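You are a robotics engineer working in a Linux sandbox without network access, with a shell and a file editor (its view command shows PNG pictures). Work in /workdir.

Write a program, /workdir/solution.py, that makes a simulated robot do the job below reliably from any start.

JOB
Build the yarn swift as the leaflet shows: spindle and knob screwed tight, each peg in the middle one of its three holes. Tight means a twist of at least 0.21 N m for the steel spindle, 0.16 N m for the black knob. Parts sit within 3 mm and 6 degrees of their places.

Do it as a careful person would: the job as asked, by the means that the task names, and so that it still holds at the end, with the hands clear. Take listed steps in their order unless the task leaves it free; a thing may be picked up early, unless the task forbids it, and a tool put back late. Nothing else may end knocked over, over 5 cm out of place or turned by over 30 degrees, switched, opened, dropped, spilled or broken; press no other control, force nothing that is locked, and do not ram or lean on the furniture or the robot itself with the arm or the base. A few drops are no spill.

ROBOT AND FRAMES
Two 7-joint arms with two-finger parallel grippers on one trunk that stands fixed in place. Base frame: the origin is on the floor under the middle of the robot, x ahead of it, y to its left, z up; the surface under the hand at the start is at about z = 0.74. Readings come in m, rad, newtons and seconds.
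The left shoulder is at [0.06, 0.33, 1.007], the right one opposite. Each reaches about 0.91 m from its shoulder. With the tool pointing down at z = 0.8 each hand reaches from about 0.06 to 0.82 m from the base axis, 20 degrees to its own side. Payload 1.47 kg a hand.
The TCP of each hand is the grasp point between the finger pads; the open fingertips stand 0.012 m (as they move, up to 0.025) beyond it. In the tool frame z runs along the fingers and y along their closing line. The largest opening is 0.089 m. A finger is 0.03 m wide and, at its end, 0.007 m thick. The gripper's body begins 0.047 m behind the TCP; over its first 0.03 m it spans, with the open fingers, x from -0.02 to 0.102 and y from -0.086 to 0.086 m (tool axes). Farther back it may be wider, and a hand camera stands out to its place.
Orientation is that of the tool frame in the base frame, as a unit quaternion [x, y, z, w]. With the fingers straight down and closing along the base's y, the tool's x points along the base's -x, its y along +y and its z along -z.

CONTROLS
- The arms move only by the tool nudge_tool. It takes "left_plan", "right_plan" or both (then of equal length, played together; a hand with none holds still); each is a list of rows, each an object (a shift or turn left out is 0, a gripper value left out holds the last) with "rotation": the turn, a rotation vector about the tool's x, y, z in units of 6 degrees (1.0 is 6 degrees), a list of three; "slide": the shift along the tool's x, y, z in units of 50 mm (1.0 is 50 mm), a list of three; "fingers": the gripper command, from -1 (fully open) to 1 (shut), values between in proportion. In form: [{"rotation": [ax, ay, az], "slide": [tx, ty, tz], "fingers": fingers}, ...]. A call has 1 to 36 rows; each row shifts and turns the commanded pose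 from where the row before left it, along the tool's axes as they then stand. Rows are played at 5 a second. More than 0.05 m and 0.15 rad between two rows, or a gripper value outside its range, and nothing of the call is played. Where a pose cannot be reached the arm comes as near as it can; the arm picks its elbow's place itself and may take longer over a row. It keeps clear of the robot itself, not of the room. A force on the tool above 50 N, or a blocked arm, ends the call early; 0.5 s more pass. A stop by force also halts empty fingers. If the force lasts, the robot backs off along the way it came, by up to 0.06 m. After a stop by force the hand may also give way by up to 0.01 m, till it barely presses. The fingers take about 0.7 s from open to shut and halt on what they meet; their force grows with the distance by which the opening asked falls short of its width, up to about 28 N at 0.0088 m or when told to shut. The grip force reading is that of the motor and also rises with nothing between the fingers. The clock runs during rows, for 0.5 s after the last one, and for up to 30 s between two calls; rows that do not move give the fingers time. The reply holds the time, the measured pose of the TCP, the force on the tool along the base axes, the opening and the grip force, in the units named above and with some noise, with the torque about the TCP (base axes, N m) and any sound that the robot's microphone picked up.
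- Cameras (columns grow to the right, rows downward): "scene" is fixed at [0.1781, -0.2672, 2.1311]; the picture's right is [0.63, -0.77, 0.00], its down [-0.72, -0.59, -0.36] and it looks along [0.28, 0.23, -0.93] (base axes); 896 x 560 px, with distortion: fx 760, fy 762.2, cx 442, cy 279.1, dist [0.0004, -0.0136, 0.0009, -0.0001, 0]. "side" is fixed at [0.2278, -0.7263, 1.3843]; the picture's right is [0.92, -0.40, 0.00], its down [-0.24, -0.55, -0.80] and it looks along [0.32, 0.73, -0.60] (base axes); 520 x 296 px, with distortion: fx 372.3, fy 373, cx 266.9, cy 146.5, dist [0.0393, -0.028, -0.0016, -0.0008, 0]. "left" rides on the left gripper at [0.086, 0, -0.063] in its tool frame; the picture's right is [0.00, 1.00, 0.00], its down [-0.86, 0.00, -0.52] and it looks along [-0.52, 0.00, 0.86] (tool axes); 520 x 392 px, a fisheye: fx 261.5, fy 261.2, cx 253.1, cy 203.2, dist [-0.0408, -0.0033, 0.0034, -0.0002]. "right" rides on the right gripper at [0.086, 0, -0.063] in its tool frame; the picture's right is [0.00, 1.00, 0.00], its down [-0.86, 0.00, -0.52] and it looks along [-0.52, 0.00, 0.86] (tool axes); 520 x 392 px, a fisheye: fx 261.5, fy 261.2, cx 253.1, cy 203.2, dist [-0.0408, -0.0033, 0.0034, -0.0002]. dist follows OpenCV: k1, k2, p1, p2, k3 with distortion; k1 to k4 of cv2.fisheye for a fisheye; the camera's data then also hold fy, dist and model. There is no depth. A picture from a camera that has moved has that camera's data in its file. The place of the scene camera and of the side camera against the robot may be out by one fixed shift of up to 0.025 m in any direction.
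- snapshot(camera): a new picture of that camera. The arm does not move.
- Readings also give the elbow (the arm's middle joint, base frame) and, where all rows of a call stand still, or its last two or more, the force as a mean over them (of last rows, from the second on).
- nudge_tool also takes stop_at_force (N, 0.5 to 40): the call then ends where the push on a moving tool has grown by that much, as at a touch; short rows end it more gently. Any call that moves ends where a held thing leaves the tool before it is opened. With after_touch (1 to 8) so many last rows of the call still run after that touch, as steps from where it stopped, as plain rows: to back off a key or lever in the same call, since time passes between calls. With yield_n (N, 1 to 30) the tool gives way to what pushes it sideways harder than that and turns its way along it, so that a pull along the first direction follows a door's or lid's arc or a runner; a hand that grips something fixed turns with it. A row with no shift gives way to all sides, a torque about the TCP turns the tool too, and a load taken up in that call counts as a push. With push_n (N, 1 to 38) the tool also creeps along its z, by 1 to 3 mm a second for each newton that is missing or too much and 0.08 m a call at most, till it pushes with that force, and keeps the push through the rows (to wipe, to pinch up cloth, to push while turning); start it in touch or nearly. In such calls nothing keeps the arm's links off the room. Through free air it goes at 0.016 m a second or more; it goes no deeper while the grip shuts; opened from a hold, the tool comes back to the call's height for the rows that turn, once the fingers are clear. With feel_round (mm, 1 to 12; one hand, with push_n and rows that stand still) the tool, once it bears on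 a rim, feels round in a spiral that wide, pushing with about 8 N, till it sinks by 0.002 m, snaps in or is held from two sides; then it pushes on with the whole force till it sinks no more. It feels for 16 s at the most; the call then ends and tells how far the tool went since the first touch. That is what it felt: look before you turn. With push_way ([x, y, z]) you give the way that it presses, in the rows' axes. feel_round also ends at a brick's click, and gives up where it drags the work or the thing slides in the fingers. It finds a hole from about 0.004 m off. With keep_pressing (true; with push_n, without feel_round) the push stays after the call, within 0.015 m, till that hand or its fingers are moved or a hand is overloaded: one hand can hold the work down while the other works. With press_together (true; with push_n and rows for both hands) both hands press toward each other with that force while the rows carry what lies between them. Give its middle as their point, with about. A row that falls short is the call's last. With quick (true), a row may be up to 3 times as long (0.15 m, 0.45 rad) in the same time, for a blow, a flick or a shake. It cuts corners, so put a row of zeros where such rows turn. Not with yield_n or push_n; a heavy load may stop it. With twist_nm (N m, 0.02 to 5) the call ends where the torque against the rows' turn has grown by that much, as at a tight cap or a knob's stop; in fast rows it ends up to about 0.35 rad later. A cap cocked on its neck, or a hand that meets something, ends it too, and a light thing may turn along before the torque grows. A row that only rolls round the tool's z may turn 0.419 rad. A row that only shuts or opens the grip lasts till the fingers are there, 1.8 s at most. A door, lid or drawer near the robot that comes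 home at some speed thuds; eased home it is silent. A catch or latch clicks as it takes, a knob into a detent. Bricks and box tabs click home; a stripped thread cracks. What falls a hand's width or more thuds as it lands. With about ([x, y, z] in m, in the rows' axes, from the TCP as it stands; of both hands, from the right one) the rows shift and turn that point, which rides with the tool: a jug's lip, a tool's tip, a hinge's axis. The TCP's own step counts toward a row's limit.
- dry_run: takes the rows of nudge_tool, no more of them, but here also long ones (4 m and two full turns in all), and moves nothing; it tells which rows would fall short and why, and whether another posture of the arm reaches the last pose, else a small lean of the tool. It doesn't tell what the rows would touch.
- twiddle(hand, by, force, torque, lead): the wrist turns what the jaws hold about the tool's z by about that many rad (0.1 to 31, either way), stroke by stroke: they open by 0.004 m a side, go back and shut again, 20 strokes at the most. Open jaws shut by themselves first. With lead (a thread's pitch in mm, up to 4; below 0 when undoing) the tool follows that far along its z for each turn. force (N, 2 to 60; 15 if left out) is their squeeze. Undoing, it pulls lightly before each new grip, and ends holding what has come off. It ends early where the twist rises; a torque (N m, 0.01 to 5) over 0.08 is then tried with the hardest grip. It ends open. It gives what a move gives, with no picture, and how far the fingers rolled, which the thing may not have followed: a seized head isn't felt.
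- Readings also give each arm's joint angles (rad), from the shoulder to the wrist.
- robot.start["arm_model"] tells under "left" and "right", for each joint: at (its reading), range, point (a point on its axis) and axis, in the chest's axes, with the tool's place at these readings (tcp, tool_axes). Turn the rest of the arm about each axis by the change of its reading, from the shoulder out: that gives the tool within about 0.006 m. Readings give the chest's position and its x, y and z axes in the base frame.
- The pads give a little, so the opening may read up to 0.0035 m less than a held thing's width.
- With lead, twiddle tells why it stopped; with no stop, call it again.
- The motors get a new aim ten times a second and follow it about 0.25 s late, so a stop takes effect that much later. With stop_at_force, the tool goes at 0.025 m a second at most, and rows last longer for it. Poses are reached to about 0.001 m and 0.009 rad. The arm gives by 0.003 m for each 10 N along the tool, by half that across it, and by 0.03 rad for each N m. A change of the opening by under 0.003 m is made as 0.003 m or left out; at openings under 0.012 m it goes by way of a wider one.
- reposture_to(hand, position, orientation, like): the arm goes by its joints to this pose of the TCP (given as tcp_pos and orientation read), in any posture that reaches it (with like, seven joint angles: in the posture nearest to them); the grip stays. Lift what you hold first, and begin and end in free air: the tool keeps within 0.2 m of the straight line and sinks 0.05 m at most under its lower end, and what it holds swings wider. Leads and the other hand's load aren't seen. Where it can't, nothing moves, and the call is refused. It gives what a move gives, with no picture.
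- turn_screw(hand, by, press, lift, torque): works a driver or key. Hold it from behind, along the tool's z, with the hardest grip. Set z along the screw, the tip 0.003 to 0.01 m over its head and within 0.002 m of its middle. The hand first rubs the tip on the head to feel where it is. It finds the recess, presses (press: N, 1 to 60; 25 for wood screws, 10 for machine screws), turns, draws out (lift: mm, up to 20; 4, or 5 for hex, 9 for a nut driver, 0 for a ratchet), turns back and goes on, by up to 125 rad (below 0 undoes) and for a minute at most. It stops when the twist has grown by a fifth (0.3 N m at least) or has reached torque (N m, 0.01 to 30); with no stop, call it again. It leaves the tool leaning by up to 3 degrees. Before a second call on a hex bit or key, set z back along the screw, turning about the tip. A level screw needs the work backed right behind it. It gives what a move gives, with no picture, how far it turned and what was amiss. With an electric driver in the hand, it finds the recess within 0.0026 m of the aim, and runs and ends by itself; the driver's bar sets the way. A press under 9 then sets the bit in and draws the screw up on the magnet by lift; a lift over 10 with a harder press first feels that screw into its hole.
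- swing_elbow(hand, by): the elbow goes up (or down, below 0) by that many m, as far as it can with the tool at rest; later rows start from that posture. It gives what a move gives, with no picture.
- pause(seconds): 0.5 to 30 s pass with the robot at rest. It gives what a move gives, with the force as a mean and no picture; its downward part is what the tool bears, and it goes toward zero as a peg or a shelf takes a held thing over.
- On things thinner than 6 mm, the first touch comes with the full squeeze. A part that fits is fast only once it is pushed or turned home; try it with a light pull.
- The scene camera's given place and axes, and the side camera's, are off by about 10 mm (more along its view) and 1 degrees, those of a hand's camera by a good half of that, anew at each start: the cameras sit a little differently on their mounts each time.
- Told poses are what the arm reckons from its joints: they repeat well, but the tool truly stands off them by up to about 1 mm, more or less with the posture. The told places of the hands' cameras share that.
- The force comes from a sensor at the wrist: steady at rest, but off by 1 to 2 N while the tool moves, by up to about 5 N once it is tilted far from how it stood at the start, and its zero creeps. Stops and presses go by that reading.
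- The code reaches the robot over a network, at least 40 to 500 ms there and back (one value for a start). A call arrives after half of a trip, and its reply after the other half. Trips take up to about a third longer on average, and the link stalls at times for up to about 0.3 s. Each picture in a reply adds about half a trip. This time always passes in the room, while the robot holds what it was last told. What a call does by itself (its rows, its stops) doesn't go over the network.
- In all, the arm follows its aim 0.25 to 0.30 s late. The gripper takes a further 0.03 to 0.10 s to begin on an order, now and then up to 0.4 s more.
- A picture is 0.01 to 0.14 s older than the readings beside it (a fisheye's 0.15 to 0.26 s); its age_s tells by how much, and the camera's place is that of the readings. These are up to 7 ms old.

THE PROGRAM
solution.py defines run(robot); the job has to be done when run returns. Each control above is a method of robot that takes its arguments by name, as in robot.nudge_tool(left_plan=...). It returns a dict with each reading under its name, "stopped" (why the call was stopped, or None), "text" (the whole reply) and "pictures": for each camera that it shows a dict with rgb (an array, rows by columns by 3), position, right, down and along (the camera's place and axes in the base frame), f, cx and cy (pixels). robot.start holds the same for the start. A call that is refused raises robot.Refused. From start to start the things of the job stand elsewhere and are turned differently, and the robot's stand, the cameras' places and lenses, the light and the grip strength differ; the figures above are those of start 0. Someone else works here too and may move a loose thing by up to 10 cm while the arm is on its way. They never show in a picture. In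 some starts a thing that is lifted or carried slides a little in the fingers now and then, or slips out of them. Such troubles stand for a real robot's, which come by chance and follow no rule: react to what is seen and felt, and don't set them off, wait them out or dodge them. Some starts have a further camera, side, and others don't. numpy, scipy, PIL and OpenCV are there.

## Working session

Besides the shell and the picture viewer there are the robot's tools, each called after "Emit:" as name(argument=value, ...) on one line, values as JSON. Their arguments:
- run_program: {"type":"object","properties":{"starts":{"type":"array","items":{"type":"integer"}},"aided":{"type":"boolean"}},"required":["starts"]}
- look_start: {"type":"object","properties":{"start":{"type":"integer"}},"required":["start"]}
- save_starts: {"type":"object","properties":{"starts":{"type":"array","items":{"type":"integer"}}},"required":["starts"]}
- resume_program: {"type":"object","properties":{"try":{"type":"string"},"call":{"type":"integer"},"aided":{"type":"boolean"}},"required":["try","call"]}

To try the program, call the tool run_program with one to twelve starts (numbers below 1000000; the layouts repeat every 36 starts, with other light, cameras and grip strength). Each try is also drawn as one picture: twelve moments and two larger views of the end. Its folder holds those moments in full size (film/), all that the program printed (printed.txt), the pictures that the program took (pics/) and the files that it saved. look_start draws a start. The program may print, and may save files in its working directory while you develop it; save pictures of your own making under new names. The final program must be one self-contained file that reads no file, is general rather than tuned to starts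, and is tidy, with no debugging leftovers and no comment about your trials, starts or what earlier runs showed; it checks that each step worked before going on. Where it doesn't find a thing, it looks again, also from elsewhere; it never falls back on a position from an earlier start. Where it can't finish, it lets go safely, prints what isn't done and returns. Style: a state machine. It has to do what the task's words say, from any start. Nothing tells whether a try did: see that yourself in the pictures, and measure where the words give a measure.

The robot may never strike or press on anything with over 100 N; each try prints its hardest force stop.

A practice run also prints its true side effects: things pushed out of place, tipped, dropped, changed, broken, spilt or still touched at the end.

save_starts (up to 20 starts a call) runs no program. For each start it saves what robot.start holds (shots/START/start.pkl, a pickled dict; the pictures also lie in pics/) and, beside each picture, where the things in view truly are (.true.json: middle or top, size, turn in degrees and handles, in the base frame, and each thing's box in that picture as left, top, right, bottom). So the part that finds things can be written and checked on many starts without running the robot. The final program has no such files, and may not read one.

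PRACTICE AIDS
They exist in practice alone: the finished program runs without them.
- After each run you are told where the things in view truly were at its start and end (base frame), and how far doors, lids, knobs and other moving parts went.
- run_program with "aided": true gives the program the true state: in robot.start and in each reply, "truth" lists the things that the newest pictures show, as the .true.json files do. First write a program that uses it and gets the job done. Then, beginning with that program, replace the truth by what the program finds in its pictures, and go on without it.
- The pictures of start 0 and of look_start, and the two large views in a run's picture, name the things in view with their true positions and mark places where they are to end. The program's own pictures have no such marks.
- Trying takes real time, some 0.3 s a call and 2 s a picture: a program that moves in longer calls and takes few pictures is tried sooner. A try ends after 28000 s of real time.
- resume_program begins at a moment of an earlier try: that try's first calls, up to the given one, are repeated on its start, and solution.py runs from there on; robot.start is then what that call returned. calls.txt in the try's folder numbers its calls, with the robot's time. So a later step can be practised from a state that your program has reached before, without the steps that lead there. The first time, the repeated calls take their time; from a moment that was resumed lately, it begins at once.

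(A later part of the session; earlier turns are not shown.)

```bash
cd /workdir && cat src/b_vision.py
```

```text
# ---------------------------------------------------------------------------------------------
# Pictures
# ---------------------------------------------------------------------------------------------

WARM = ("beech", "walnut", "brass")


def ramp(value, low, high):
    return np.clip((value - low) / (high - low), 0, 1).astype(np.float32)


def sample(image, pixels):
    pixels = np.asarray(pixels, np.float32)
    return cv2.remap(image, pixels[..., 0], pixels[..., 1], cv2.INTER_LINEAR, borderMode=cv2.BORDER_REPLICATE)


def told_mount(picture, tool_pose):
    """The camera's pose in the tool frame, as the robot tells it."""
    axes = Rotation.from_matrix(np.c_[picture["right"], picture["down"], picture["along"]]).as_matrix()
    return inverse(tool_pose) @ pose(axes, picture["position"])


class View:
    """A hand camera's picture, with the grippers as they stood when it was taken."""

    def __init__(self, picture, hand, mount, grippers):
        self.hand, self.grippers = hand, grippers
        self.tool = grippers[HANDS.index(hand)].pose
        self.pose = self.tool @ mount
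        self.focal = np.array([picture["f"], picture.get("fy", picture["f"])])
        self.centre = np.array([picture["cx"], picture["cy"]])
        self.lens = np.r_[picture["dist"][3::-1], 1.0]
        self.rgb = cv2.GaussianBlur(np.asarray(picture["rgb"], np.float32), (0, 0), 0.6)
        self.size = np.array(self.rgb.shape[1::-1])
        self.classify()

    @property
    def eye(self):
        return self.pose[:3, 3]

    def pixels(self, points, camera=None):
        q = apply(inverse(self.pose if camera is None else camera), points)
        off_axis = norm(q[..., :2]) + 1e-12
        angle = np.arctan2(off_axis, q[..., 2])
        return q[..., :2] * (angle * np.polyval(self.lens, angle ** 2) / off_axis)[..., None] * self.focal + self.centre

    def rays(self, pixels):
        q = (pixels - self.centre) / self.focal
        reach = angle = norm(q) + 1e-12
        for _ in range(6):
            angle = reach / np.polyval(self.lens, angle ** 2)
        local = np.concatenate([q * (np.sin(angle) / reach)[..., None], np.cos(angle)[..., None]], -1)
        return local @ self.pose[:3, :3].T

    def shows(self, pixels, margin=4):
        inside = ((pixels > margin) & (pixels < self.size - 1 - margin)).all(-1)
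        return inside & (norm((pixels - self.centre) / self.focal) < 0.98)

    @cached_property
    def grain(self):
        """The strength of the edge at each pixel, times the cosine and sine of twice its direction."""
        down, right = np.gradient(np.log(cv2.GaussianBlur(self.rgb, (0, 0), 0.7) + 8), axis=(0, 1))
        strength = (right ** 2 + down ** 2).sum(2) + 0.04 ** 2
        return np.dstack([(right ** 2 - down ** 2).sum(2), 2 * (right * down).sum(2)]) * (self.open / strength)[..., None]

    def classify(self):
        """Sorts the pixels into materials by their tint against the table's."""
        logs = np.log(cv2.GaussianBlur(self.rgb, (0, 0), 0.7) + 4)
        orange, red = logs[..., 0] - logs[..., 2], logs[..., 0] - logs[..., 1]
        rows, columns = np.mgrid[2:self.size[1]:4, 2:self.size[0]:4]
        grid = np.stack([columns, rows], -1)
        rays = self.rays(grid)
        hidden = np.any([np.isfinite(body.cast(self.eye, rays.reshape(-1, 3))) for body in self.grippers], 0)
        hidden = cv2.dilate(hidden.reshape(rows.shape).astype(np.uint8), np.ones((5, 5)))
        self.open = 1 - cv2.resize(hidden.astype(np.float32), tuple(self.size))
        spots = self.eye + rays * ((TABLE - self.eye[2]) / np.minimum(rays[..., 2], -0.01))[..., None]
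        table = (self.shows(grid) & (hidden == 0) & (orange[rows, columns] < 0.42)
                 & (np.abs(spots[..., 0] - 0.53) < 0.25) & (np.abs(spots[..., 1]) < 0.36))
        tints = [np.median(t[rows, columns][table]) for t in (orange, red)] if table.sum() > 300 else (0.12, 0.02)
        orange, red = orange - tints[0], red - tints[1]
        self.warmth = self.rgb[..., 0] - np.float32(np.exp(tints[0] + 0.05)) * self.rgb[..., 2]
        warm = ramp(orange, 0.28, 0.45)
        walnut = ramp(red - 0.10 - 0.37 * orange, -0.02, 0.02)
        brass = ramp(0.30 * orange - red, -0.03, 0.03)
        self.light = logs[..., 1]
        self.materials = {"warm": warm, "walnut": warm * walnut, "brass": warm * brass,
                          "beech": warm * (1 - walnut) * (1 - brass),
                          "coloured": np.maximum(warm, ramp(np.maximum(np.abs(red), -orange), 0.25, 0.4))}


# ---------------------------------------------------------------------------------------------
# Fitting a part's outline to pictures
# ---------------------------------------------------------------------------------------------

@dataclass
class Trace:
    """Points of a part's outline in one view, and where the picture has its edges beside them."""
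    view: View
    points: np.ndarray
    outward: np.ndarray
    normals: np.ndarray
    edges: np.ndarray
    found: np.ndarray

    def misses(self, part_pose, camera=None):
        """How many pixels each point lies outside of its edge."""
        return (self.view.pixels(apply(part_pose, self.points), camera) * self.normals).sum(1) - self.edges


def outline(view, body, others):
    """The part's visible outline and hole rims.

    Gives the points and their outward directions in the part's frame, the same in the picture,
    and which of them are on rims.
    """
    shape, eye = body.shape, apply(inverse(body.pose), view.eye)
    points, tangents, facing = shape.edges
    flanks = shape.flanks(eye)
    points, tangents = np.vstack([points, flanks]), np.vstack([tangents, np.tile(UP, (len(flanks), 1))])
    facing = np.r_[facing, np.zeros(len(flanks))]
    depth, rays = norm(points - eye), unit(points - eye)
    across = unit(np.cross(rays, tangents))
    ahead, behind = (shape.cast(eye, rays + side * 2e-4 * across) for side in (1, -1))
    rim = (facing * rays[:, 2] < -0.3) & (ahead > depth - 0.5 * MM)
    keep = rim | ((facing == 0) & (np.isfinite(ahead) != np.isfinite(behind)))
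    sign = np.where(rim, np.sign((across * np.cross(UP, tangents)).sum(1)), np.where(np.isfinite(ahead), -1, 1))
    points, rim, depth, outward = points[keep], rim[keep], depth[keep], (across * sign[:, None])[keep]
    rays, across = rays[keep] @ body.pose[:3, :3].T, outward @ body.pose[:3, :3].T
    pixels = view.pixels(view.eye + rays)
    along = unit(view.pixels(view.eye + rays + 1e-3 * np.cross(across, rays)) - pixels)
    normals = along[:, ::-1] * [1, -1]
    normals *= np.sign(((view.pixels(view.eye + rays + 1e-3 * across) - pixels) * normals).sum(1))[:, None]

    keep = view.shows(pixels)
    inner, outer = unit(rays - 0.008 * across), unit(rays + 0.012 * across)
    for other in others + (view.grippers if body.kind != "fingertips" else []):
        towards = other.middle - view.eye
        if other is body or not keep.any() or norm(np.cross(rays[keep], towards)).min() > other.shape.radius + 0.01:
            continue
        beside = other.cast(view.eye, outer)
        keep &= np.minimum(other.cast(view.eye, inner), beside) > depth
        alike = {shape.material, other.shape.material}
        if alike <= set(WARM) or alike == {"black"}:
            keep &= rim | np.isinf(beside)
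    return points[keep], outward[keep], pixels[keep], normals[keep], rim[keep]


def trace(view, body, others, reach):
    """Looks for the part's edges within reach pixels of where they should be."""
    points, outward, pixels, normals, rim = outline(view, body, others)
    if len(points) < 6:
        return None
    offsets = np.arange(-reach - 2.5, reach + 2.51, 0.5)
    spots = pixels[:, None] + normals[:, None] * offsets[:, None]
    rgb = sample(view.rgb, spots)

    def fall(profile):
        return profile[:, :-4] - profile[:, 4:]

    if body.shape.material in WARM:
        warmth = sample(view.warmth, spots)
        rough = np.where(rim[:, None], fall(np.log(rgb[..., 0] + 20)) / 0.2, fall(warmth / (rgb[..., 0] + 30)) / 0.08)
        fine = fall(warmth)
    elif body.shape.material == "black":
        rough, fine = -fall(np.log(rgb[..., 0] + 8)) / 0.09, -fall(rgb[..., 0])
    else:
        rough = fine = np.abs(fall(np.log(rgb + 8))).max(-1) / 0.06
    offsets = offsets[2:-2]
    peak = (rough[:, 3:-3] >= rough[:, 2:-4]) & (rough[:, 3:-3] >= rough[:, 4:-2])
    merit = np.minimum(rough[:, 3:-3], 2.0) * peak * np.exp(-0.5 * (offsets[3:-3] / reach) ** 2)
    best = merit.argmax(1) + 3
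    rows = np.arange(len(best))
    window = best[:, None] + np.arange(-3, 4)
    mass = fine[rows[:, None], window]
    mass = np.maximum(mass - 0.5 * mass.max(1, keepdims=True), 0) + 1e-9
    where = (mass * offsets[window]).sum(1) / mass.sum(1)
    found = (rough[rows, best] > 1) & (merit.max(1) > 0)
    return Trace(view, points, outward, normals, (pixels * normals).sum(1) + where, found)


def solve(errors, traces, spread, tolerance, x):
    """A robust least-squares step from x. errors(x): the traces' errors; spread: x's prior about zero."""
    weights = np.concatenate([t.found * min(1.0, 30 / max(t.found.sum(), 1)) / 0.4 ** 2 for t in traces])
    start = errors(x)
    slopes = np.array([(errors(x + 1e-3 * step) - start) / 1e-3 for step in np.diag(spread)]).T
    step = np.zeros(len(x))
    for scale in tolerance * np.array([4, 2, 1, 1, 1]):
        weighed = slopes.T * weights / (1 + ((start + slopes @ step) / scale) ** 2) ** 2
        step = -np.linalg.solve(weighed @ slopes + np.eye(len(x)), weighed @ start + x / spread)
    return x + step * spread


@dataclass
class Match:
    """A fitted part. share: how much of its outline the pictures bear out, in the worst direction."""
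    body: Body
    share: float
    count: int
    shown: int

    def __bool__(self):
        return bool(self.share > (0.42 if self.body.shape.material in ("steel", "paper") else 0.5) and self.count >= 12)


def judge(body, views, others, riders=()):
    agree, weights = [np.zeros(0)], [np.zeros((0, 3))]
    for each, view in itertools.product([body, *riders], views):
        if t := trace(view, each, others, 3):
            agree.append(t.found * ramp(np.abs(t.misses(each.pose)), 2.2, 1.0))
            weights.append((t.outward @ each.pose[:3, :3].T @ body.pose[:3, :3]) ** 2)
    agree, weights = np.concatenate(agree), np.vstack(weights)
    shares = (agree @ weights + 4 * agree.sum() / max(len(agree), 1)) / (weights.sum(0) + 4)
    return Match(body, shares.min(), int(agree.sum()), len(agree))


def fit(body, views, others, spread, axes=None, reaches=(8, 5, 3, 3), riders=()):
    """Fits a part, and riders that are joined to it, to the views.

    spread: how far it may shift (mm) along, and turn (degrees) about, each of the axes.
    """
    spread = np.r_[np.array(spread) * [MM, MM, MM, DEG, DEG, DEG], 0.3] + 1e-7
    frame, group = pose(axes, body.middle), [body, *riders]
    others = [other for other in others if other not in group]

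    def change(y):
        return frame @ shift(*y[:3]) @ turn(*y[3:6]) @ inverse(frame)

    def errors(y):
        move = change(y)
        return np.concatenate([t.misses(move @ each.pose) + y[6] for each, t in traces])

    x = np.zeros(7)
    for reach in (*reaches, None):
        now = [each.at(change(x) @ each.pose) for each in group]
        traces = [(each, t) for each, placed in zip(group, now) for view in views
                  if reach and (t := trace(view, placed, others + now, reach))]
        if not traces:
            return judge(now[0], views, others + now, now[1:])
        x = solve(errors, [t for _, t in traces], spread, 0.25 * reach, x)


LYING = (15, 15, 0, 0, 0, 8)


# ---------------------------------------------------------------------------------------------
# Searching the table
# ---------------------------------------------------------------------------------------------

CELL = 2 * MM
WHOLE_TABLE = np.array([[0.15, -0.62], [1.0, 0.62]])


class Plan:
    """The views laid onto a level plane, as maps whose rows run along x and columns along y."""

    def __init__(self, views, bounds, height, known):
        self.origin = np.maximum(bounds[0], WHOLE_TABLE[0])
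        counts = np.maximum(np.ceil((np.minimum(bounds[1], WHOLE_TABLE[1]) - self.origin) / CELL), 2).astype(int)
        self.spots = np.dstack([*(np.mgrid[:counts[0], :counts[1]] * CELL + self.origin[:, None, None]),
                                np.full(counts, height)])
        self.layers = []
        for view in views:
            pixels = view.pixels(self.spots)
            steep = (view.eye[2] - height) / norm(self.spots - view.eye)
            weight = (view.shows(pixels) * sample(view.open, pixels) * ramp(steep, 0.4, 1.0) ** 2).astype(np.float32)
            taken = np.zeros(counts, np.uint8)
            for body in known:
                for hull in body.shape.hulls:
                    corners = apply(body.pose, hull)
                    stretch = (view.eye[2] - height) / np.maximum(view.eye[2] - corners[:, 2:], 0.01)
                    cells = ((view.eye + (corners - view.eye) * stretch)[:, :2] - self.origin) / CELL
                    cv2.fillConvexPoly(taken, cv2.convexHull(np.rint(cells[:, ::-1]).astype(np.int32)), 1)
            if weight.any():
                self.layers.append((view, pixels, weight, 1 - cv2.dilate(taken, np.ones((3, 3)))))

    def evidence(self, material):
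        """From 0 to 1, how much each cell looks like the material and belongs to no known part."""
        total, weights = (np.zeros(self.spots.shape[:2], np.float32) for _ in range(2))
        for view, pixels, weight, free in self.layers:
            if material in view.materials:
                looks = sample(view.materials[material], pixels)
            else:
                light = sample(view.light, pixels)
                looks = 1 - cv2.dilate(sample(view.materials["coloured"], pixels), np.ones((3, 3)))
                if material == "black":
                    looks *= ramp(cv2.morphologyEx(light, cv2.MORPH_BLACKHAT, np.ones((25, 25))), 0.08, 0.35)
                elif material == "steel":
                    closed, opened = (cv2.morphologyEx(light, op, np.ones((7, 7))) for op in (cv2.MORPH_CLOSE, cv2.MORPH_OPEN))
                    looks *= ramp(closed - opened, 0.06, 0.4)
                else:
                    looks *= ramp(np.roll(light, -2, 0) - np.roll(light, 2, 0), 0.08, 0.3)
            total += weight * looks * free
            weights += weight * (0.15 + 0.85 * free)
        return total / (weights + 0.02)


def stencil(body):
    """A filter that rewards the body's footprint and marks down the band around it."""
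    half = int(body.shape.radius / CELL) + 7
    inside = np.zeros((2 * half + 1, 2 * half + 1), np.uint8)
    for hull in body.shape.hulls:
        cells = apply(body.pose, hull)[:, 1::-1] / CELL + half
        cv2.fillConvexPoly(inside, cv2.convexHull(np.rint(cells * 16).astype(np.int32)), 1, shift=4)
    away = cv2.distanceTransform(1 - inside, cv2.DIST_L2, 3)
    band = (away > 2) & (away <= 6)
    return (inside / inside.sum() - 0.7 * band / band.sum()).astype(np.float32)


def headings(kind, attitude):
    """The turns about the vertical that make a part in this attitude look different."""
    shape = SHAPES[kind]
    if len(shape.drums) and abs(attitude[2, 2]) > 0.99:
        return [0.0]
    both_ways = kind in ("spindle", "peg", "knob", "block")
    return np.arange(0, 360 if both_ways else 180, 4 if shape.radius > 0.07 else 12) * DEG


def candidates(kind, attitude, views, known, bounds, floor, most):
    """The likeliest poses for a part that lies in this attitude on a surface at height floor."""
    lying = part(kind, resting(kind, attitude))
    top = apply(lying.pose, lying.shape.corners)[:, 2].max()
    plan = Plan(views, bounds, floor + (0.03 if top > 0.05 else 0.45 * top if kind == "spindle" else 0.8 * top), known)
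    evidence = plan.evidence(lying.shape.material)
    best, yaw = np.zeros_like(evidence), np.zeros_like(evidence)
    for angle in headings(kind, attitude):
        merit = cv2.filter2D(evidence, -1, stencil(lying.at(turn(z=angle) @ lying.pose)), borderType=cv2.BORDER_CONSTANT)
        yaw[merit > best] = angle
        best = np.maximum(best, merit)
    found = []
    while len(found) < most and best.max() > 0.15:
        row, column = np.unravel_index(best.argmax(), best.shape)
        found.append(shift(*plan.spots[row, column, :2], floor) @ turn(z=yaw[row, column]) @ lying.pose)
        cv2.circle(best, (int(column), int(row)), 10, 0, -1)
    return found


def search_clutter(views, known):
    """Points over whatever coloured thing is on the table and is none of the known ones."""
    plan = Plan(views, WHOLE_TABLE, TABLE + 0.02, known)
    cells = cv2.morphologyEx((plan.evidence("coloured") > 0.5).astype(np.uint8), cv2.MORPH_OPEN, np.ones((7, 7)))
    return plan.spots[cells > 0] + 0.04 * UP


def sweep(body, views, reach):
    """The body shifted, within reach, to where its outline lies best along edges, and how well."""
    steps = np.arange(-reach, reach + MM, CELL)
    steps = np.array(np.meshgrid(steps, steps, [0.0])).reshape(3, -1).T
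    merit = np.zeros(len(steps))
    for view in views:
        points, _, _, normals, _ = (a[::2] for a in outline(view, body, []))
        if len(points):
            grain = sample(view.grain, view.pixels(apply(body.pose, points) + steps[:, None]))
            merit += (grain * np.c_[normals[:, 0] ** 2 - normals[:, 1] ** 2, 2 * normals.prod(1)]).sum((1, 2))
    return merit.max(), body.at(moved(body.pose, steps[merit.argmax()]))


def best_swept(guesses, views, reach, most):
    swept = sorted((sweep(guess, views, reach) for guess in guesses), key=lambda result: -result[0])
    return [body for _, body in swept[:most]]


def nearest(views, place, count):
    """The views that show the place from closest by."""
    showing = [view for view in views if view.shows(view.pixels(place), 15)]
    return sorted(showing, key=lambda view: norm(view.eye - place))[:count]


def around(place, reach):
    return np.array([place[:2] - reach, place[:2] + reach])


def best_of(matches, known):
    matches = [m for m in matches if m and all(overlap(m.body, other) < 4 * MM for other in known)]
    return max(matches, key=lambda m: m.share * m.count ** 0.25).body if matches else None


def search(kind, attitudes, views, known, bounds=WHOLE_TABLE, floor=TABLE, most=3):
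    """The best fitting part of this kind that is not among the known ones, or None."""
    guesses = [part(kind, guess) for attitude in attitudes
               for guess in candidates(kind, attitude, views, known, bounds, floor, most)]
    if kind not in ("spindle", "peg"):
        return best_of([fit(guess, views, known, LYING) for guess in guesses], known)
    matches = []
    for guess in guesses:
        turns = [guess.at(turned_about(guess.pose, guess.middle, (end + angle) * DEG))
                 for end in (0, 180) for angle in range(-15, 16, 5)]
        matches += [fit(body, views, known, LYING, reaches=(4, 3, 3))
                    for body in best_swept(turns, nearest(views, guess.middle, 3), 16 * MM, 2)]
    return best_of(matches, known)


def search_spindle_at(block, views, known):
    """The spindle where it stands with its collar on the block or lies beside it, or None."""
    guesses = [part("spindle", block.pose @ shift(x * MM, y * MM, 5 * MM)) for x in range(-80, 81, 40) for y in (-40, 0, 40)]
    guesses = best_swept(guesses, nearest(views, block.middle, 3), 22 * MM, 4)
    matches = [fit(guess, views, known, (6, 6, 0.5, 3, 3, 0), reaches=(5, 4, 3, 3)) for guess in guesses]
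    lying = search("spindle", ATTITUDES["spindle"][:1], views, known, around(block.place, 0.22))
    return best_of(matches + ([judge(lying, views, known)] if lying else []), known)


def search_leaflet(views, known):
    """The leaflet, found by its long bright lower edge at the back of the table, or None."""
    plan = Plan(views, WHOLE_TABLE, TABLE, known)
    evidence = plan.evidence("paper")
    guesses = []
    for angle in np.arange(-20, 21) * DEG:
        line = np.zeros((221, 221), np.float32)
        end = np.rint(105 * level(angle)[:2] * [1, -1]).astype(int)
        cv2.line(line, (110 - end).tolist(), (110 + end).tolist(), 1.0, 2)
        merit = cv2.filter2D(evidence, -1, line / line.sum(), borderType=cv2.BORDER_CONSTANT)
        merit[plan.spots[..., 0] < 0.6] = 0
        spot = plan.spots[np.unravel_index(merit.argmax(), merit.shape)]
        guesses.append((merit.max(), shift(*spot) @ turn(z=angle) @ turn(y=LEAFLET_LEAN)))
    guess = max(guesses, key=lambda g: g[0])[1]
    matches = [fit(part("leaflet", guess @ shift(y=aside)), views, known, LYING) for aside in (0, -0.02, 0.02)]
    best = max(matches, key=lambda m: m.count)
    return best.body if best else None


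def search_block(views, known, bounds=WHOLE_TABLE):
    """The peg block, its spare hole toward its x, or None."""
    block = search("block", ATTITUDES["block"], views, known, bounds, most=2)
    if block is None:
        return None
    both = [block, block.at(block.pose @ turn(z=np.pi))]
    spots = np.vstack([apply(body.pose, body.shape.holes[:, :3]) for body in both])
    lights = [sample(view.light, view.pixels(spots)[None])[0] for view in views
              if view.shows(view.pixels(spots)).all() and sample(view.open, view.pixels(spots)[None]).all()]
    return both[np.mean(lights, 0).argmin()] if lights else None


def overlap(body, other):
    """How deep two bodies reach into each other; below zero, the gap between them."""
    gap = norm(body.middle - other.middle) - body.shape.radius - other.shape.radius
    return -gap if gap > 0.03 else -other.distance(body.skin()).min()


def calibrate(views, bars, told):
    """Corrects the told mounts of both cameras by views of lying bars and of the open fingertips.

    The views and the bars are moved to suit.
    """
    spread = np.r_[np.tile([5 * MM, 5 * MM, 12 * MM] + [0.7 * DEG] * 3, 2), np.tile([0.02, 0.02, 0.1], len(bars)), 0.3]
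    first = [body.pose for body in bars]

    def unpack(y):
        return ({hand: told[hand] @ shift(*step[:3]) @ turn(*step[3:]) for hand, step in zip(HANDS, y[:12].reshape(2, 6))},
                [shift(*step[:2]) @ turned_about(start, start[:3, 3], step[2])
                 for start, step in zip(first, y[12:-1].reshape(-1, 3))])

    def errors(y):
        mounts, poses = unpack(y)
        return np.concatenate([t.misses(t.view.tool, t.view.tool @ mounts[t.view.hand]) if k is None else
                               t.misses(poses[k], t.view.tool @ mounts[t.view.hand]) + y[-1] for k, t in traces])

    x = np.zeros(len(spread))
    for reach in (14, 12, 9, 6, 5, 4, 3, 3, None):
        mounts, poses = unpack(x)
        for view in views:
            view.pose = view.tool @ mounts[view.hand]
        for body, new_pose in zip(bars, poses):
            body.pose = new_pose
        if reach:
            traces = [(k, trace(view, body, bars, reach)) for k, body in enumerate(bars) for view in views]
            if reach <= 6:
                traces += [(None, trace_fingertips(view, reach + 2)) for view in views]
            traces = [(k, t) for k, t in traces if t]
            x = solve(errors, [t for _, t in traces], spread, 0.25 * reach, x)
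    return mounts


def trace_fingertips(view, reach):
    """The edges of the camera's own fingertips, fully open."""
    t = trace(view, Body("fingertips", FINGERTIPS, view.tool), [], reach)
    if t:
        x, y, z = t.points.T
        t.found &= (z > 1 * MM) | ((np.abs(y) < 45 * MM) & (x < 0) & (z > -18 * MM))
    return t
```

```bash
cd /workdir && cat src/c_arms.py src/d_plan.py
```

```text
# ---------------------------------------------------------------------------------------------
# The arms
# ---------------------------------------------------------------------------------------------

ROW_SHIFT, ROW_TURN, ROW_ROLL = 0.05, 0.14, 0.41
STILL = {"slide": [0.0, 0.0, 0.0]}


class Mishap(Exception):
    """A step did not go as planned."""


def attitude_of(tool):
    """The tool's heading, and the rotation vector that swings it away from pointing straight down."""
    swing = unit(np.cross(-UP, tool[:3, 2])) * np.arccos(np.clip(-tool[2, 2], -1, 1))
    return bearing(-(turn(*-swing) @ tool)[:3, 0]), swing


class Arm:
    """One arm's kinematics. Its twist is the last joint's share of the tool's heading."""

    def __init__(self, start, hand):
        model = start["arm_model"][hand]
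        chest = pose(np.array(start["chest axes"]).T, start["chest position"])
        self.side = SIDE[hand]
        self.zero, self.limits = np.array(model["at"]), np.array(model["range"])
        self.pivots = apply(chest, model["point"])
        self.axes = unit(np.array(model["axis"]) @ chest[:3, :3].T)
        self.home = chest @ pose(np.array(model["tool_axes"]).T, model["tcp"])

    def azimuth(self, place):
        return bearing(place - self.pivots[0])

    def twist(self, tool):
        return wrap(attitude_of(tool)[0] - self.azimuth(tool[:3, 3]) - np.pi)

    def upright(self, place, twist=0.0):
        """The pose at this place that points straight down."""
        return moved(pointing_down(self.azimuth(place) + np.pi + twist), place)

    def strain(self, tool):
        """A cost for how awkward the pose is."""
        tilt = np.pi - lean(tool)
        if tilt > 95 * DEG or self.side * tool[1, 3] < -0.22 or (twist := abs(self.twist(tool))) > 155 * DEG:
            return np.inf
        wrist = norm((apply(tool, [0, 0, -0.25]) - self.pivots[0])[:2])
        return (twist / (100 * DEG)) ** 4 + (tilt / (45 * DEG)) ** 2 + 2 * wrist + 40 * max(wrist - 0.66, 0)

    def forward(self, angles):
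        """The tool's pose, and each joint's pivot and axis."""
        chain, pivots, axes = np.eye(4), [], []
        for pivot, axis, angle in zip(self.pivots, self.axes, angles - self.zero):
            pivots.append(apply(chain, pivot))
            axes.append(chain[:3, :3] @ axis)
            step = turn(*axis * angle)
            step[:3, 3] = pivot - step[:3, :3] @ pivot
            chain = chain @ step
        return chain @ self.home, np.array(pivots), np.array(axes)

    def solve(self, goal):
        """Joint angles with the elbow up that reach the pose with room to spare, or None."""
        angles = np.array([-self.side * self.azimuth(goal[:3, 3]), 0.3, 0, 1.6, 0, 1.2, self.side * self.twist(goal)])
        low, high = self.limits[:, 0] + [0.1, 0.1, 0.1, 0.4, 0.1, 0.1, 0.2], self.limits[:, 1] - 0.2
        for _ in range(30):
            tool, pivots, axes = self.forward(angles)
            error = np.r_[(goal - tool)[:3, 3], 0.3 * cv2.Rodrigues(goal[:3, :3] @ tool[:3, :3].T)[0].ravel()]
            if norm(error) < 1 * MM:
                return angles
            slopes = np.vstack([np.cross(axes, tool[:3, 3] - pivots).T, 0.3 * axes.T])
            step = slopes.T @ np.linalg.solve(slopes @ slopes.T + 4e-4 * np.eye(6), error)
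            angles = np.clip(angles + step * min(1, 0.4 / np.abs(step).max()), low, high)
        return None

    def reaches(self, *poses):
        return all(np.isfinite(self.strain(tool)) and self.solve(tool) is not None for tool in poses)


def straight(start, goal, step):
    """Poses on the straight way to the goal, a row apart."""
    way, rotation = (goal - start)[:3, 3], rotation_between(start, goal)
    count = int(max(norm(way) / step, norm(rotation) / ROW_TURN)) + 1
    return [moved(start @ turn(*rotation * k / count), way * k / count) for k in range(1, count + 1)]


def arc(start, centre, angle, step=ROW_TURN):
    """Poses that turn about the upright line through centre, a row apart."""
    count = int(abs(angle) / step) + 1
    return [turned_about(start, centre, angle * k / count) for k in range(1, count + 1)]


def fingers_row(opening):
    return {"fingers": float(np.clip(1 - 2 * opening / WIDEST, -1, 1))}


class Rig:
    """The robot's controls in terms of poses, and its latest readings."""

    def __init__(self, robot):
        self.robot, self.readings = robot, robot.start
        self.arms = {hand: Arm(robot.start, hand) for hand in HANDS}
        self.mounts = {hand: told_mount(robot.start["pictures"][hand], self.pose(hand)) for hand in HANDS}

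    def pose(self, hand):
        return pose(Rotation.from_quat(self.readings[f"{hand}_orientation"]).as_matrix(), self.readings[f"{hand}_tcp_pos"])

    def opening(self, hand):
        return self.readings[f"{hand}_gripper_width"]

    def force(self, hand):
        return np.array(self.readings[f"{hand}_contact_force"])

    def torque(self, hand, centre):
        """The torque on the tool about the upright line through centre."""
        return self.readings[f"{hand}_moment"][2] + np.cross(self.pose(hand)[:3, 3] - centre, self.force(hand))[2]

    def twist(self, hand):
        return SIDE[hand] * self.readings[f"{hand}_joint angles"][6]

    def gripper(self, hand):
        return Body("gripper", gripper(self.opening(hand)), self.pose(hand))

    def call(self, control, **arguments):
        """Runs a control. True if it stopped at the force or torque that was asked for."""
        try:
            self.readings = getattr(self.robot, control)(**arguments)
        except self.robot.Refused as refusal:
            raise Mishap(f"{control} was refused: {refusal}") from refusal
        stopped = self.readings["stopped"]
        if stopped and "asked" not in stopped:
            raise Mishap(stopped)
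        return bool(stopped)

    def play(self, hand, rows, **options):
        return any(self.call("nudge_tool", **{f"{hand}_plan": rows[first:first + 36]}, **options)
                   for first in range(0, len(rows), 36))

    def rows(self, hand, path):
        return [{"slide": ((inverse(a) @ b)[:3, 3] / ROW_SHIFT).tolist(),
                 "rotation": (rotation_between(a, b) / (6 * DEG)).tolist()}
                for a, b in zip([self.pose(hand)] + path, path)]

    def move(self, hand, goal, step=0.03, rest=0, **options):
        """Goes straight to the goal and rests there for so many rows."""
        return self.play(hand, self.rows(hand, straight(self.pose(hand), goal, step)) + [STILL] * rest, **options)

    def is_at(self, hand, goal, distance, angle):
        now = self.pose(hand)
        return norm((goal - now)[:3, 3]) < distance and norm(rotation_between(now, goal)) < angle

    def move_exactly(self, hand, goal):
        for _ in range(3):
            self.move(hand, goal, 0.02, rest=2)
            if self.is_at(hand, goal, 0.45 * MM, 0.4 * DEG):
                break

    def reposture(self, hand, goal):
        angles = self.arms[hand].solve(goal)
        if angles is None:
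            raise Mishap(f"the {hand} arm cannot reach its goal")
        self.call("reposture_to", hand=hand, position=goal[:3, 3].tolist(), like=angles.tolist(),
                  orientation=Rotation.from_matrix(goal[:3, :3]).as_quat().tolist())

    def set_fingers(self, hand, opening):
        self.play(hand, [fingers_row(opening)])

    def roll_rows(self, angle):
        count = int(abs(angle) / ROW_ROLL) + 1
        return [{"rotation": [0.0, 0.0, float(angle / count / (6 * DEG))]}] * count

    def look(self, hand):
        """A view from a hand that has come to rest."""
        picture = self.robot.snapshot(camera=hand)["pictures"][hand]
        return View(picture, hand, self.mounts[hand], [self.gripper(each) for each in HANDS])


# ---------------------------------------------------------------------------------------------
# Ways to hold the parts
# ---------------------------------------------------------------------------------------------

BARS = ("beech arm", "walnut arm", "beech foot", "walnut foot")


@dataclass(eq=False)
class Grip:
    """The tool's pose in a part's frame. mounts: whether the part can be fitted while held so."""
    tool: np.ndarray
    width: float
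    cost: float
    mounts: bool


def pinch(width, point, tilt=0, aside=0, depth=0, frame=np.eye(4), cost=0.0, mounts=False):
    """A grip (mm, degrees) with a point of the part depth behind the fingertips and aside from their middle."""
    tool = frame @ moved(pointing_down(0, tilt * DEG), np.array(point) * MM)
    return Grip(tool @ shift(-aside * MM, 0, depth * MM - fingertip(width * MM)), width * MM, cost, mounts)


def bar_grips(shape, places, tilts, rolls=(0,)):
    """Grips across a bar. places: distances from its middle, below zero with the camera outside, and costs."""
    grips = []
    for (place, cost), tilt, roll in itertools.product(places, tilts, rolls):
        width, height = np.ptp(shape.corners, axis=0)[[2, 1] if roll % 180 else [1, 2]] / MM
        low = 2.5 + 15 * abs(np.sin(tilt * DEG)) - height / 2
        grips.append(pinch(width, (place, 0, low), tilt, frame=shift(*shape.middle) @ turn(x=roll * DEG),
                           cost=cost + abs(tilt) / 40, mounts=roll == 0))
    return grips


def drum_grips(width, height, mounts):
    """Grips across a round part from all slants, firm ones and ones that keep clear of the table."""
    return [pinch(width, (0, 0, height), tilt, aside, depth, mounts=mounts,
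                  cost=0.5 + abs(np.sin(tilt * DEG)) + abs(aside) / 15 + (6 - depth) / 4)
            for tilt in range(-180, 180, 12) for aside in (-9, 0, 9) for depth in (0.5, 2.5, 6)]


GRIPS = {kind: bar_grips(SHAPES[kind], ((42, 0), (-42, 0.8), (70, 2.5), (-70, 3.3)), (0, 15, -15, 30), (0, 90, -90, 180))
         for kind in BARS}
GRIPS.update({
    "spacer": [pinch(27, (0, 0, 12), mounts=True)] + drum_grips(27, 16, True),
    "ring": [pinch(26.5, (0, 0, 1.5), mounts=True)] + drum_grips(26.5, 4.5, True),
    "knob": [pinch(30, (0, 0, 6), mounts=True)] + drum_grips(30, 13, False),
    "spindle": [pinch(8, (0, 0, 75), mounts=True), pinch(8, (0, 0, 84), cost=1.5, mounts=True),
                *(pinch(29.5, (0, 0, 29), side * tilt, 0, 6, cost=abs(tilt - 90) / 40)
                  for side in (-1, 1) for tilt in (70, 90, 110)),
                *(pinch(16, (0, 0, radius), 0, aside, frame=shift(z=29 * MM) @ turn(x=np.pi / 2), cost=radius / 4 + abs(aside) / 12)
                  for radius in (7, 9) for aside in (-8, 0, 8)),
                *(pinch(8, (0, 0, place), side * 98, 0, 3.0, cost=1 + abs(place - 35) / 30)
                  for side in (-1, 1) for place in (1, 58, 68, 80, 95))],
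    "peg": [pinch(14, (0, 0, 35), mounts=True), pinch(14, (0, 0, 44), cost=2.0, mounts=True),
            *(pinch(14, (0, 0, place), side * 90, 0, 4, cost=place / 30) for side in (-1, 1) for place in (20, 50))],
})
FOOT_HOLDS = bar_grips(SHAPES["beech foot"], ((84, 0),), (-25, -33, -41, -50)) + \
    bar_grips(SHAPES["beech foot"], ((-84, 0.3),), (20, 33))
ARM_HOLDS = bar_grips(SHAPES["beech arm"], ((147, 0),), (0, -15, -30)) + \
    bar_grips(SHAPES["beech arm"], ((-147, 0.3),), (0, 15, 30))
COLLAR_HOLDS = [pinch(29.5, (0, 0, 28), -40, -8, 1.5), pinch(29.5, (0, 0, 28), -33, -8, 1.5, cost=0.5)]


@lru_cache(maxsize=None)
def symmetries(kind, step=15):
    """The turns, in a part's frame, that leave it looking the same."""
    if kind in BARS:
        return [np.eye(4), turn(z=np.pi)]
    middle = SHAPES[kind].middle
    flips = [np.eye(4), shift(*middle) @ turn(y=np.pi) @ shift(*-middle)][:2 if kind in ("spacer", "ring") else 1]
    return [flip @ turn(z=angle * DEG) for flip in flips for angle in range(0, 360, step)]


# ---------------------------------------------------------------------------------------------
# Planning
# ---------------------------------------------------------------------------------------------

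HOVER = 55 * MM
STANDOFF = 65 * MM


class Relief:
    """A height map of what stands on the table. The hands come to everything from straight above."""

    ORIGIN, SIZE = np.array([-0.1, -0.8]), np.array([650, 800])
    CROWDING = ((0, 8.0), (1, 4.0), (2, 2.0), (3, 1.0), (5, 0.3), (7, 0.0))

    def __init__(self, points):
        heights = np.full(self.SIZE, TABLE, np.float32)
        np.maximum.at(heights, self.cells(points), points[:, 2])
        self.maps = {0: cv2.morphologyEx(heights, cv2.MORPH_CLOSE, np.ones((5, 5)))}

    def cells(self, points):
        cells = np.clip(np.rint((points[..., :2] - self.ORIGIN) / CELL).astype(int), 0, self.SIZE - 1)
        return cells[..., 0], cells[..., 1]

    def widened(self, margin):
        if margin not in self.maps:
            self.maps[margin] = cv2.dilate(self.maps[0], cv2.getStructuringElement(cv2.MORPH_ELLIPSE, (2 * margin + 1,) * 2))
        return self.maps[margin]

    def rise(self, points, margin=12):
        """How far the points must rise to be over everything within margin cells of them."""
        return (self.widened(margin)[self.cells(points)] - points[:, 2]).max()

    def crowding(self, tool, opening):
        """A cost for how close the gripper comes to things beside it; infinity if it touches."""
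        skin = gripper(opening).skin
        points = apply(tool, skin)
        points[:, 2] -= 4 * MM * ramp(fingertip(opening) - skin[:, 2], 0.01, 0.04)
        cells, crowding = self.cells(points), np.inf
        for margin, cost in self.CROWDING:
            if (self.widened(margin)[cells] > points[:, 2] - 0.5 * MM).any():
                break
            crowding = cost
        return crowding

    def distances(self):
        """How far each cell is from the nearest thing."""
        return cv2.distanceTransform((self.maps[0] < TABLE + 2 * MM).astype(np.uint8), cv2.DIST_L2, 5) * CELL


@dataclass
class Stance:
    """A hand at a part that is turned by variant, and how wide the hand opens there."""
    cost: float
    hand: str
    grip: Grip
    variant: np.ndarray
    opening: float

    def tool(self, part_pose):
        return part_pose @ self.variant @ self.grip.tool


@dataclass
class Transfer:
    """How a part is taken and set down. With a meeting it changes hands there, in the receiver's stance."""
    cost: float
    take: Stance
    give: Stance
    meeting: np.ndarray = None
    receiver: Stance = None


def cheapest(options):
    return min((option for option in options if option), key=lambda option: option.cost, default=None)


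@lru_cache(maxsize=None)
def shared_grips(kind, first, second):
    """The turns of the second grip at which a hand can take the part over from one with the first."""
    def gap(relative, openings, backs):
        points = apply(relative, gripper(openings[1]).skin)
        return min(gripper(openings[0]).distance(points + back).min() for back in backs)

    variants, ways = [], (0, 0.5 * STANDOFF, STANDOFF)
    for variant in symmetries(kind, 45):
        relative = inverse(first.tool) @ variant @ second.tool
        if (gap(relative, (first.width, second.width + 0.024), [-way * relative[:3, 2] for way in ways]) > 5 * MM
                and gap(relative, (first.width + 0.016, second.width), [way * UP for way in ways]) > 5 * MM):
            variants.append(variant)
    return variants


class Planner:
    """Chooses stances among the things on the table. The targets are about to be gripped."""

    def __init__(self, arms, obstacles, targets=()):
        self.arms = arms
        self.bare = Relief(obstacles)
        self.full = Relief(np.vstack([obstacles] + [body.skin() for body in targets])) if targets else self.bare

    def stance(self, hand, grip, part_pose, variants, taking=True, rise=HOVER, sequel=lambda tool: []):
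        """The best stance with this grip, or None. sequel: the poses that the hand goes on to."""
        arm, relief, best = self.arms[hand], self.full if taking else self.bare, None
        tools = [part_pose @ variant @ grip.tool for variant in variants]
        strains = [max(map(arm.strain, [tool, *sequel(tool)])) for tool in tools]
        for k in np.argsort(strains):
            limit, later = best.cost if best else np.inf, sequel(tools[k])
            if strains[k] >= limit:
                break
            shut = max(self.bare.crowding(tool, grip.width) for tool in [tools[k], *later])
            if strains[k] + shut >= limit:
                continue
            crowding, opening = min((relief.crowding(tools[k], grip.width + play) + abs(play - 0.022) * 10, grip.width + play)
                                    for play in (0.030, 0.022, 0.016, 0.012, 0.008))
            cost = strains[k] + max(shut, crowding)
            if cost < limit and arm.reaches(tools[k], moved(tools[k], rise * UP), *later[-1:]):
                best = Stance(cost, hand, grip, variants[k], opening)
        return best

    def hold(self, hands, grips, part_pose, variants, **options):
        """The best stance of any of the hands with any of the grips, or None."""
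        stances = [self.stance(hand, grip, part_pose, variants, **options) for hand in hands for grip in grips]
        return min(filter(None, stances), key=lambda stance: stance.cost + stance.grip.cost, default=None)

    def carry(self, body, grips, goal, variants, hands=HANDS, **options):
        """The best way to take the part to the goal in one hand, or None."""
        best = None
        for grip, hand in itertools.product(sorted(grips, key=lambda grip: grip.cost), hands):
            if best and grip.cost + 2.0 >= best.cost:
                break
            take = self.stance(hand, grip, body.pose, symmetries(body.kind))
            if give := take and self.stance(hand, grip, goal, variants, False, **options):
                best = cheapest([best, Transfer(grip.cost + take.cost + give.cost, take, give)])
        return best

    def hand_over(self, body, grips, goal, variants, hands=HANDS, **options):
        """The best way to take the part in one hand and bring it to the goal in the other, or None."""
        takes = [self.stance(OTHER[hand], grip, body.pose, symmetries(body.kind)) for hand in hands for grip in GRIPS[body.kind]]
        gives = [self.stance(hand, grip, goal, variants, False, **options) for hand in hands for grip in grips]
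        pairs = [Transfer(take.cost + take.grip.cost + give.cost + give.grip.cost, take, give)
                 for take, give in itertools.product(filter(None, takes), filter(None, gives)) if take.hand != give.hand]
        for pair in sorted(pairs, key=lambda pair: pair.cost):
            for variant, meeting in self.meetings(body, pair):
                pair.meeting, pair.receiver = meeting, Stance(0.0, pair.give.hand, pair.give.grip, variant, pair.give.grip.width + 0.024)
                return pair
        return None

    def meetings(self, body, pair):
        """Poses in the air at which both hands can hold the part, with the turn of the receiver's grip."""
        giver, receiver, options = self.arms[pair.take.hand], self.arms[pair.give.hand], []
        first = pair.take.grip.tool
        for variant in shared_grips(body.kind, pair.take.grip, pair.give.grip):
            second = variant @ pair.give.grip.tool
            across, down = unit((first - second)[:3, 2]), (first + second)[:3, 2]
            downs = [unit(down)] if norm(down) > 0.3 else [unit(np.cross(across, side * first[:3, 1])) for side in (-1, 1)]
            for down, heading, x, y in itertools.product(downs, (60, 90, 120), (0.42, 0.52), (-0.1, 0.0, 0.1)):
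                upright = pose(np.array([across, np.cross(across, down), -down]))
                meeting = shift(x, y, TABLE + 0.15) @ turn(z=-giver.side * heading * DEG) @ upright @ shift(*-body.shape.middle)
                options.append((giver.strain(meeting @ first) + receiver.strain(meeting @ second) + abs(y), variant, meeting))
        for cost, variant, meeting in sorted(options, key=lambda option: option[0]):
            tools = [meeting @ first, meeting @ variant @ pair.give.grip.tool]
            if np.isfinite(cost):
                points = np.vstack([body.at(meeting).skin()] + [apply(tool, gripper(0.06).skin) for tool in tools])
                lift = (max(self.bare.rise(points), TABLE + 0.04 - points[:, 2].min()) + 0.025) * UP
                if all(arm.reaches(moved(tool, lift), moved(tool, lift) @ shift(z=-STANDOFF))
                       for arm, tool in zip((giver, receiver), tools)):
                    yield variant, moved(meeting, lift)

    def free_spots(self, body, attitude, area, site, keep_out, for_both):
        """Poses in which the part can lie on a clear spot away from the site, the best first."""
        distances, spots = self.bare.distances(), []
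        places = np.mgrid[area[0, 0]:area[1, 0]:0.015, area[0, 1]:area[1, 1]:0.015, TABLE:TABLE + 0.5].reshape(3, -1).T
        near, far = np.sort([norm((places - arm.pivots[0])[:, :2]) for arm in self.arms.values()], 0)
        costs = norm(places - body.middle) + 4 * np.maximum((far if for_both else near) - 0.62, 0) + 4 * np.maximum(0.3 - near, 0)
        for angle in np.arange(0, 360, 15) * DEG:
            lying = turn(z=angle) @ resting(body.kind, attitude)
            skin = apply(lying, body.shape.skin)[:, :2]
            points = places[:, None, :2] + np.unique(np.rint(skin / 0.012), axis=0) * 0.012
            room = np.minimum(distances[self.bare.cells(points)], norm(points - site[:2]) - keep_out + 0.03).min(1)
            inside = ((points > area[0]) & (points < area[1])).all((1, 2))
            merit = np.where(inside & (room > 0.025), costs + 8 * np.maximum(0.05 - room, 0), np.inf)
            spots.append((merit.min(), moved(lying, places[merit.argmin()])))
        spots.sort(key=lambda spot: spot[0])
        turns = symmetries(body.kind, 90) if len(body.shape.drums) and abs(attitude[2, 2]) < 0.99 else [np.eye(4)]
        return [spot @ each for merit, spot in spots if np.isfinite(merit) and merit < spots[0][0] + 0.12 for each in turns]

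    def viewpoint(self, place, hands, avoid):
        """A hand and a pose for it that looks at the place from a heading unlike those to avoid."""
        options = []
        for hand, heading, tilt in itertools.product(hands, np.arange(0, 360, 20) * DEG, np.array([-15, 0, 15]) * DEG):
            tool = pointing_down(heading, tilt)
            tool = moved(tool, place + [0, 0, 0.01] - apply(tool, [-0.03, 0, 0.13]))
            tool = moved(tool, max(self.bare.rise(apply(tool, gripper(WIDEST).skin)) + 0.03, 0) * UP)
            alike = sum(abs(wrap(heading - other)) < 70 * DEG for other in avoid)
            options.append((self.arms[hand].strain(tool) + 3 * alike + 10 * tool[2, 3], hand, tool))
        for _, hand, tool in sorted(options, key=lambda option: option[0]):
            if self.arms[hand].reaches(tool):
                return hand, tool
        raise Mishap("no hand can look at that place")

    def route(self, hand, start, goal, points, floor):
        """Poses a row apart that take the points, which ride on the tool, over everything on the way."""
        arm = self.arms[hand]
        ends = [np.r_[tool[:3, 3], arm.twist(tool), attitude_of(tool)[1]] for tool in (start, goal)]
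        change = ends[1] - ends[0]
        turning = abs(change[3] + arm.azimuth(goal[:3, 3]) - arm.azimuth(start[:3, 3]))
        count = int(max(norm(change[:3]) / 0.035, np.hypot(turning, norm(change[4:])) / 0.125)) + 1
        tools = [moved(turn(*v[4:]) @ pose(arm.upright(v[:3], v[3])[:3, :3]), v[:3]) for v in np.linspace(*ends, count + 1)]
        heights = []
        for tool in tools:
            placed = apply(tool, points)
            heights.append(tool[2, 3] + max(self.bare.rise(placed) + 0.015, floor - placed[:, 2].min(), 0))
        heights = np.minimum(np.maximum.accumulate(heights), np.maximum.accumulate(heights[::-1])[::-1])
        heights = cv2.dilate(heights, np.ones(3)).ravel()
        corners = [start] + [moved(tool, (height - tool[2, 3]) * UP) for tool, height in zip(tools, heights)] + [goal]
        return [step for a, b in zip(corners, corners[1:]) if not np.allclose(a, b, atol=0.3 * MM)
                for step in straight(a, b, 0.045)]
```

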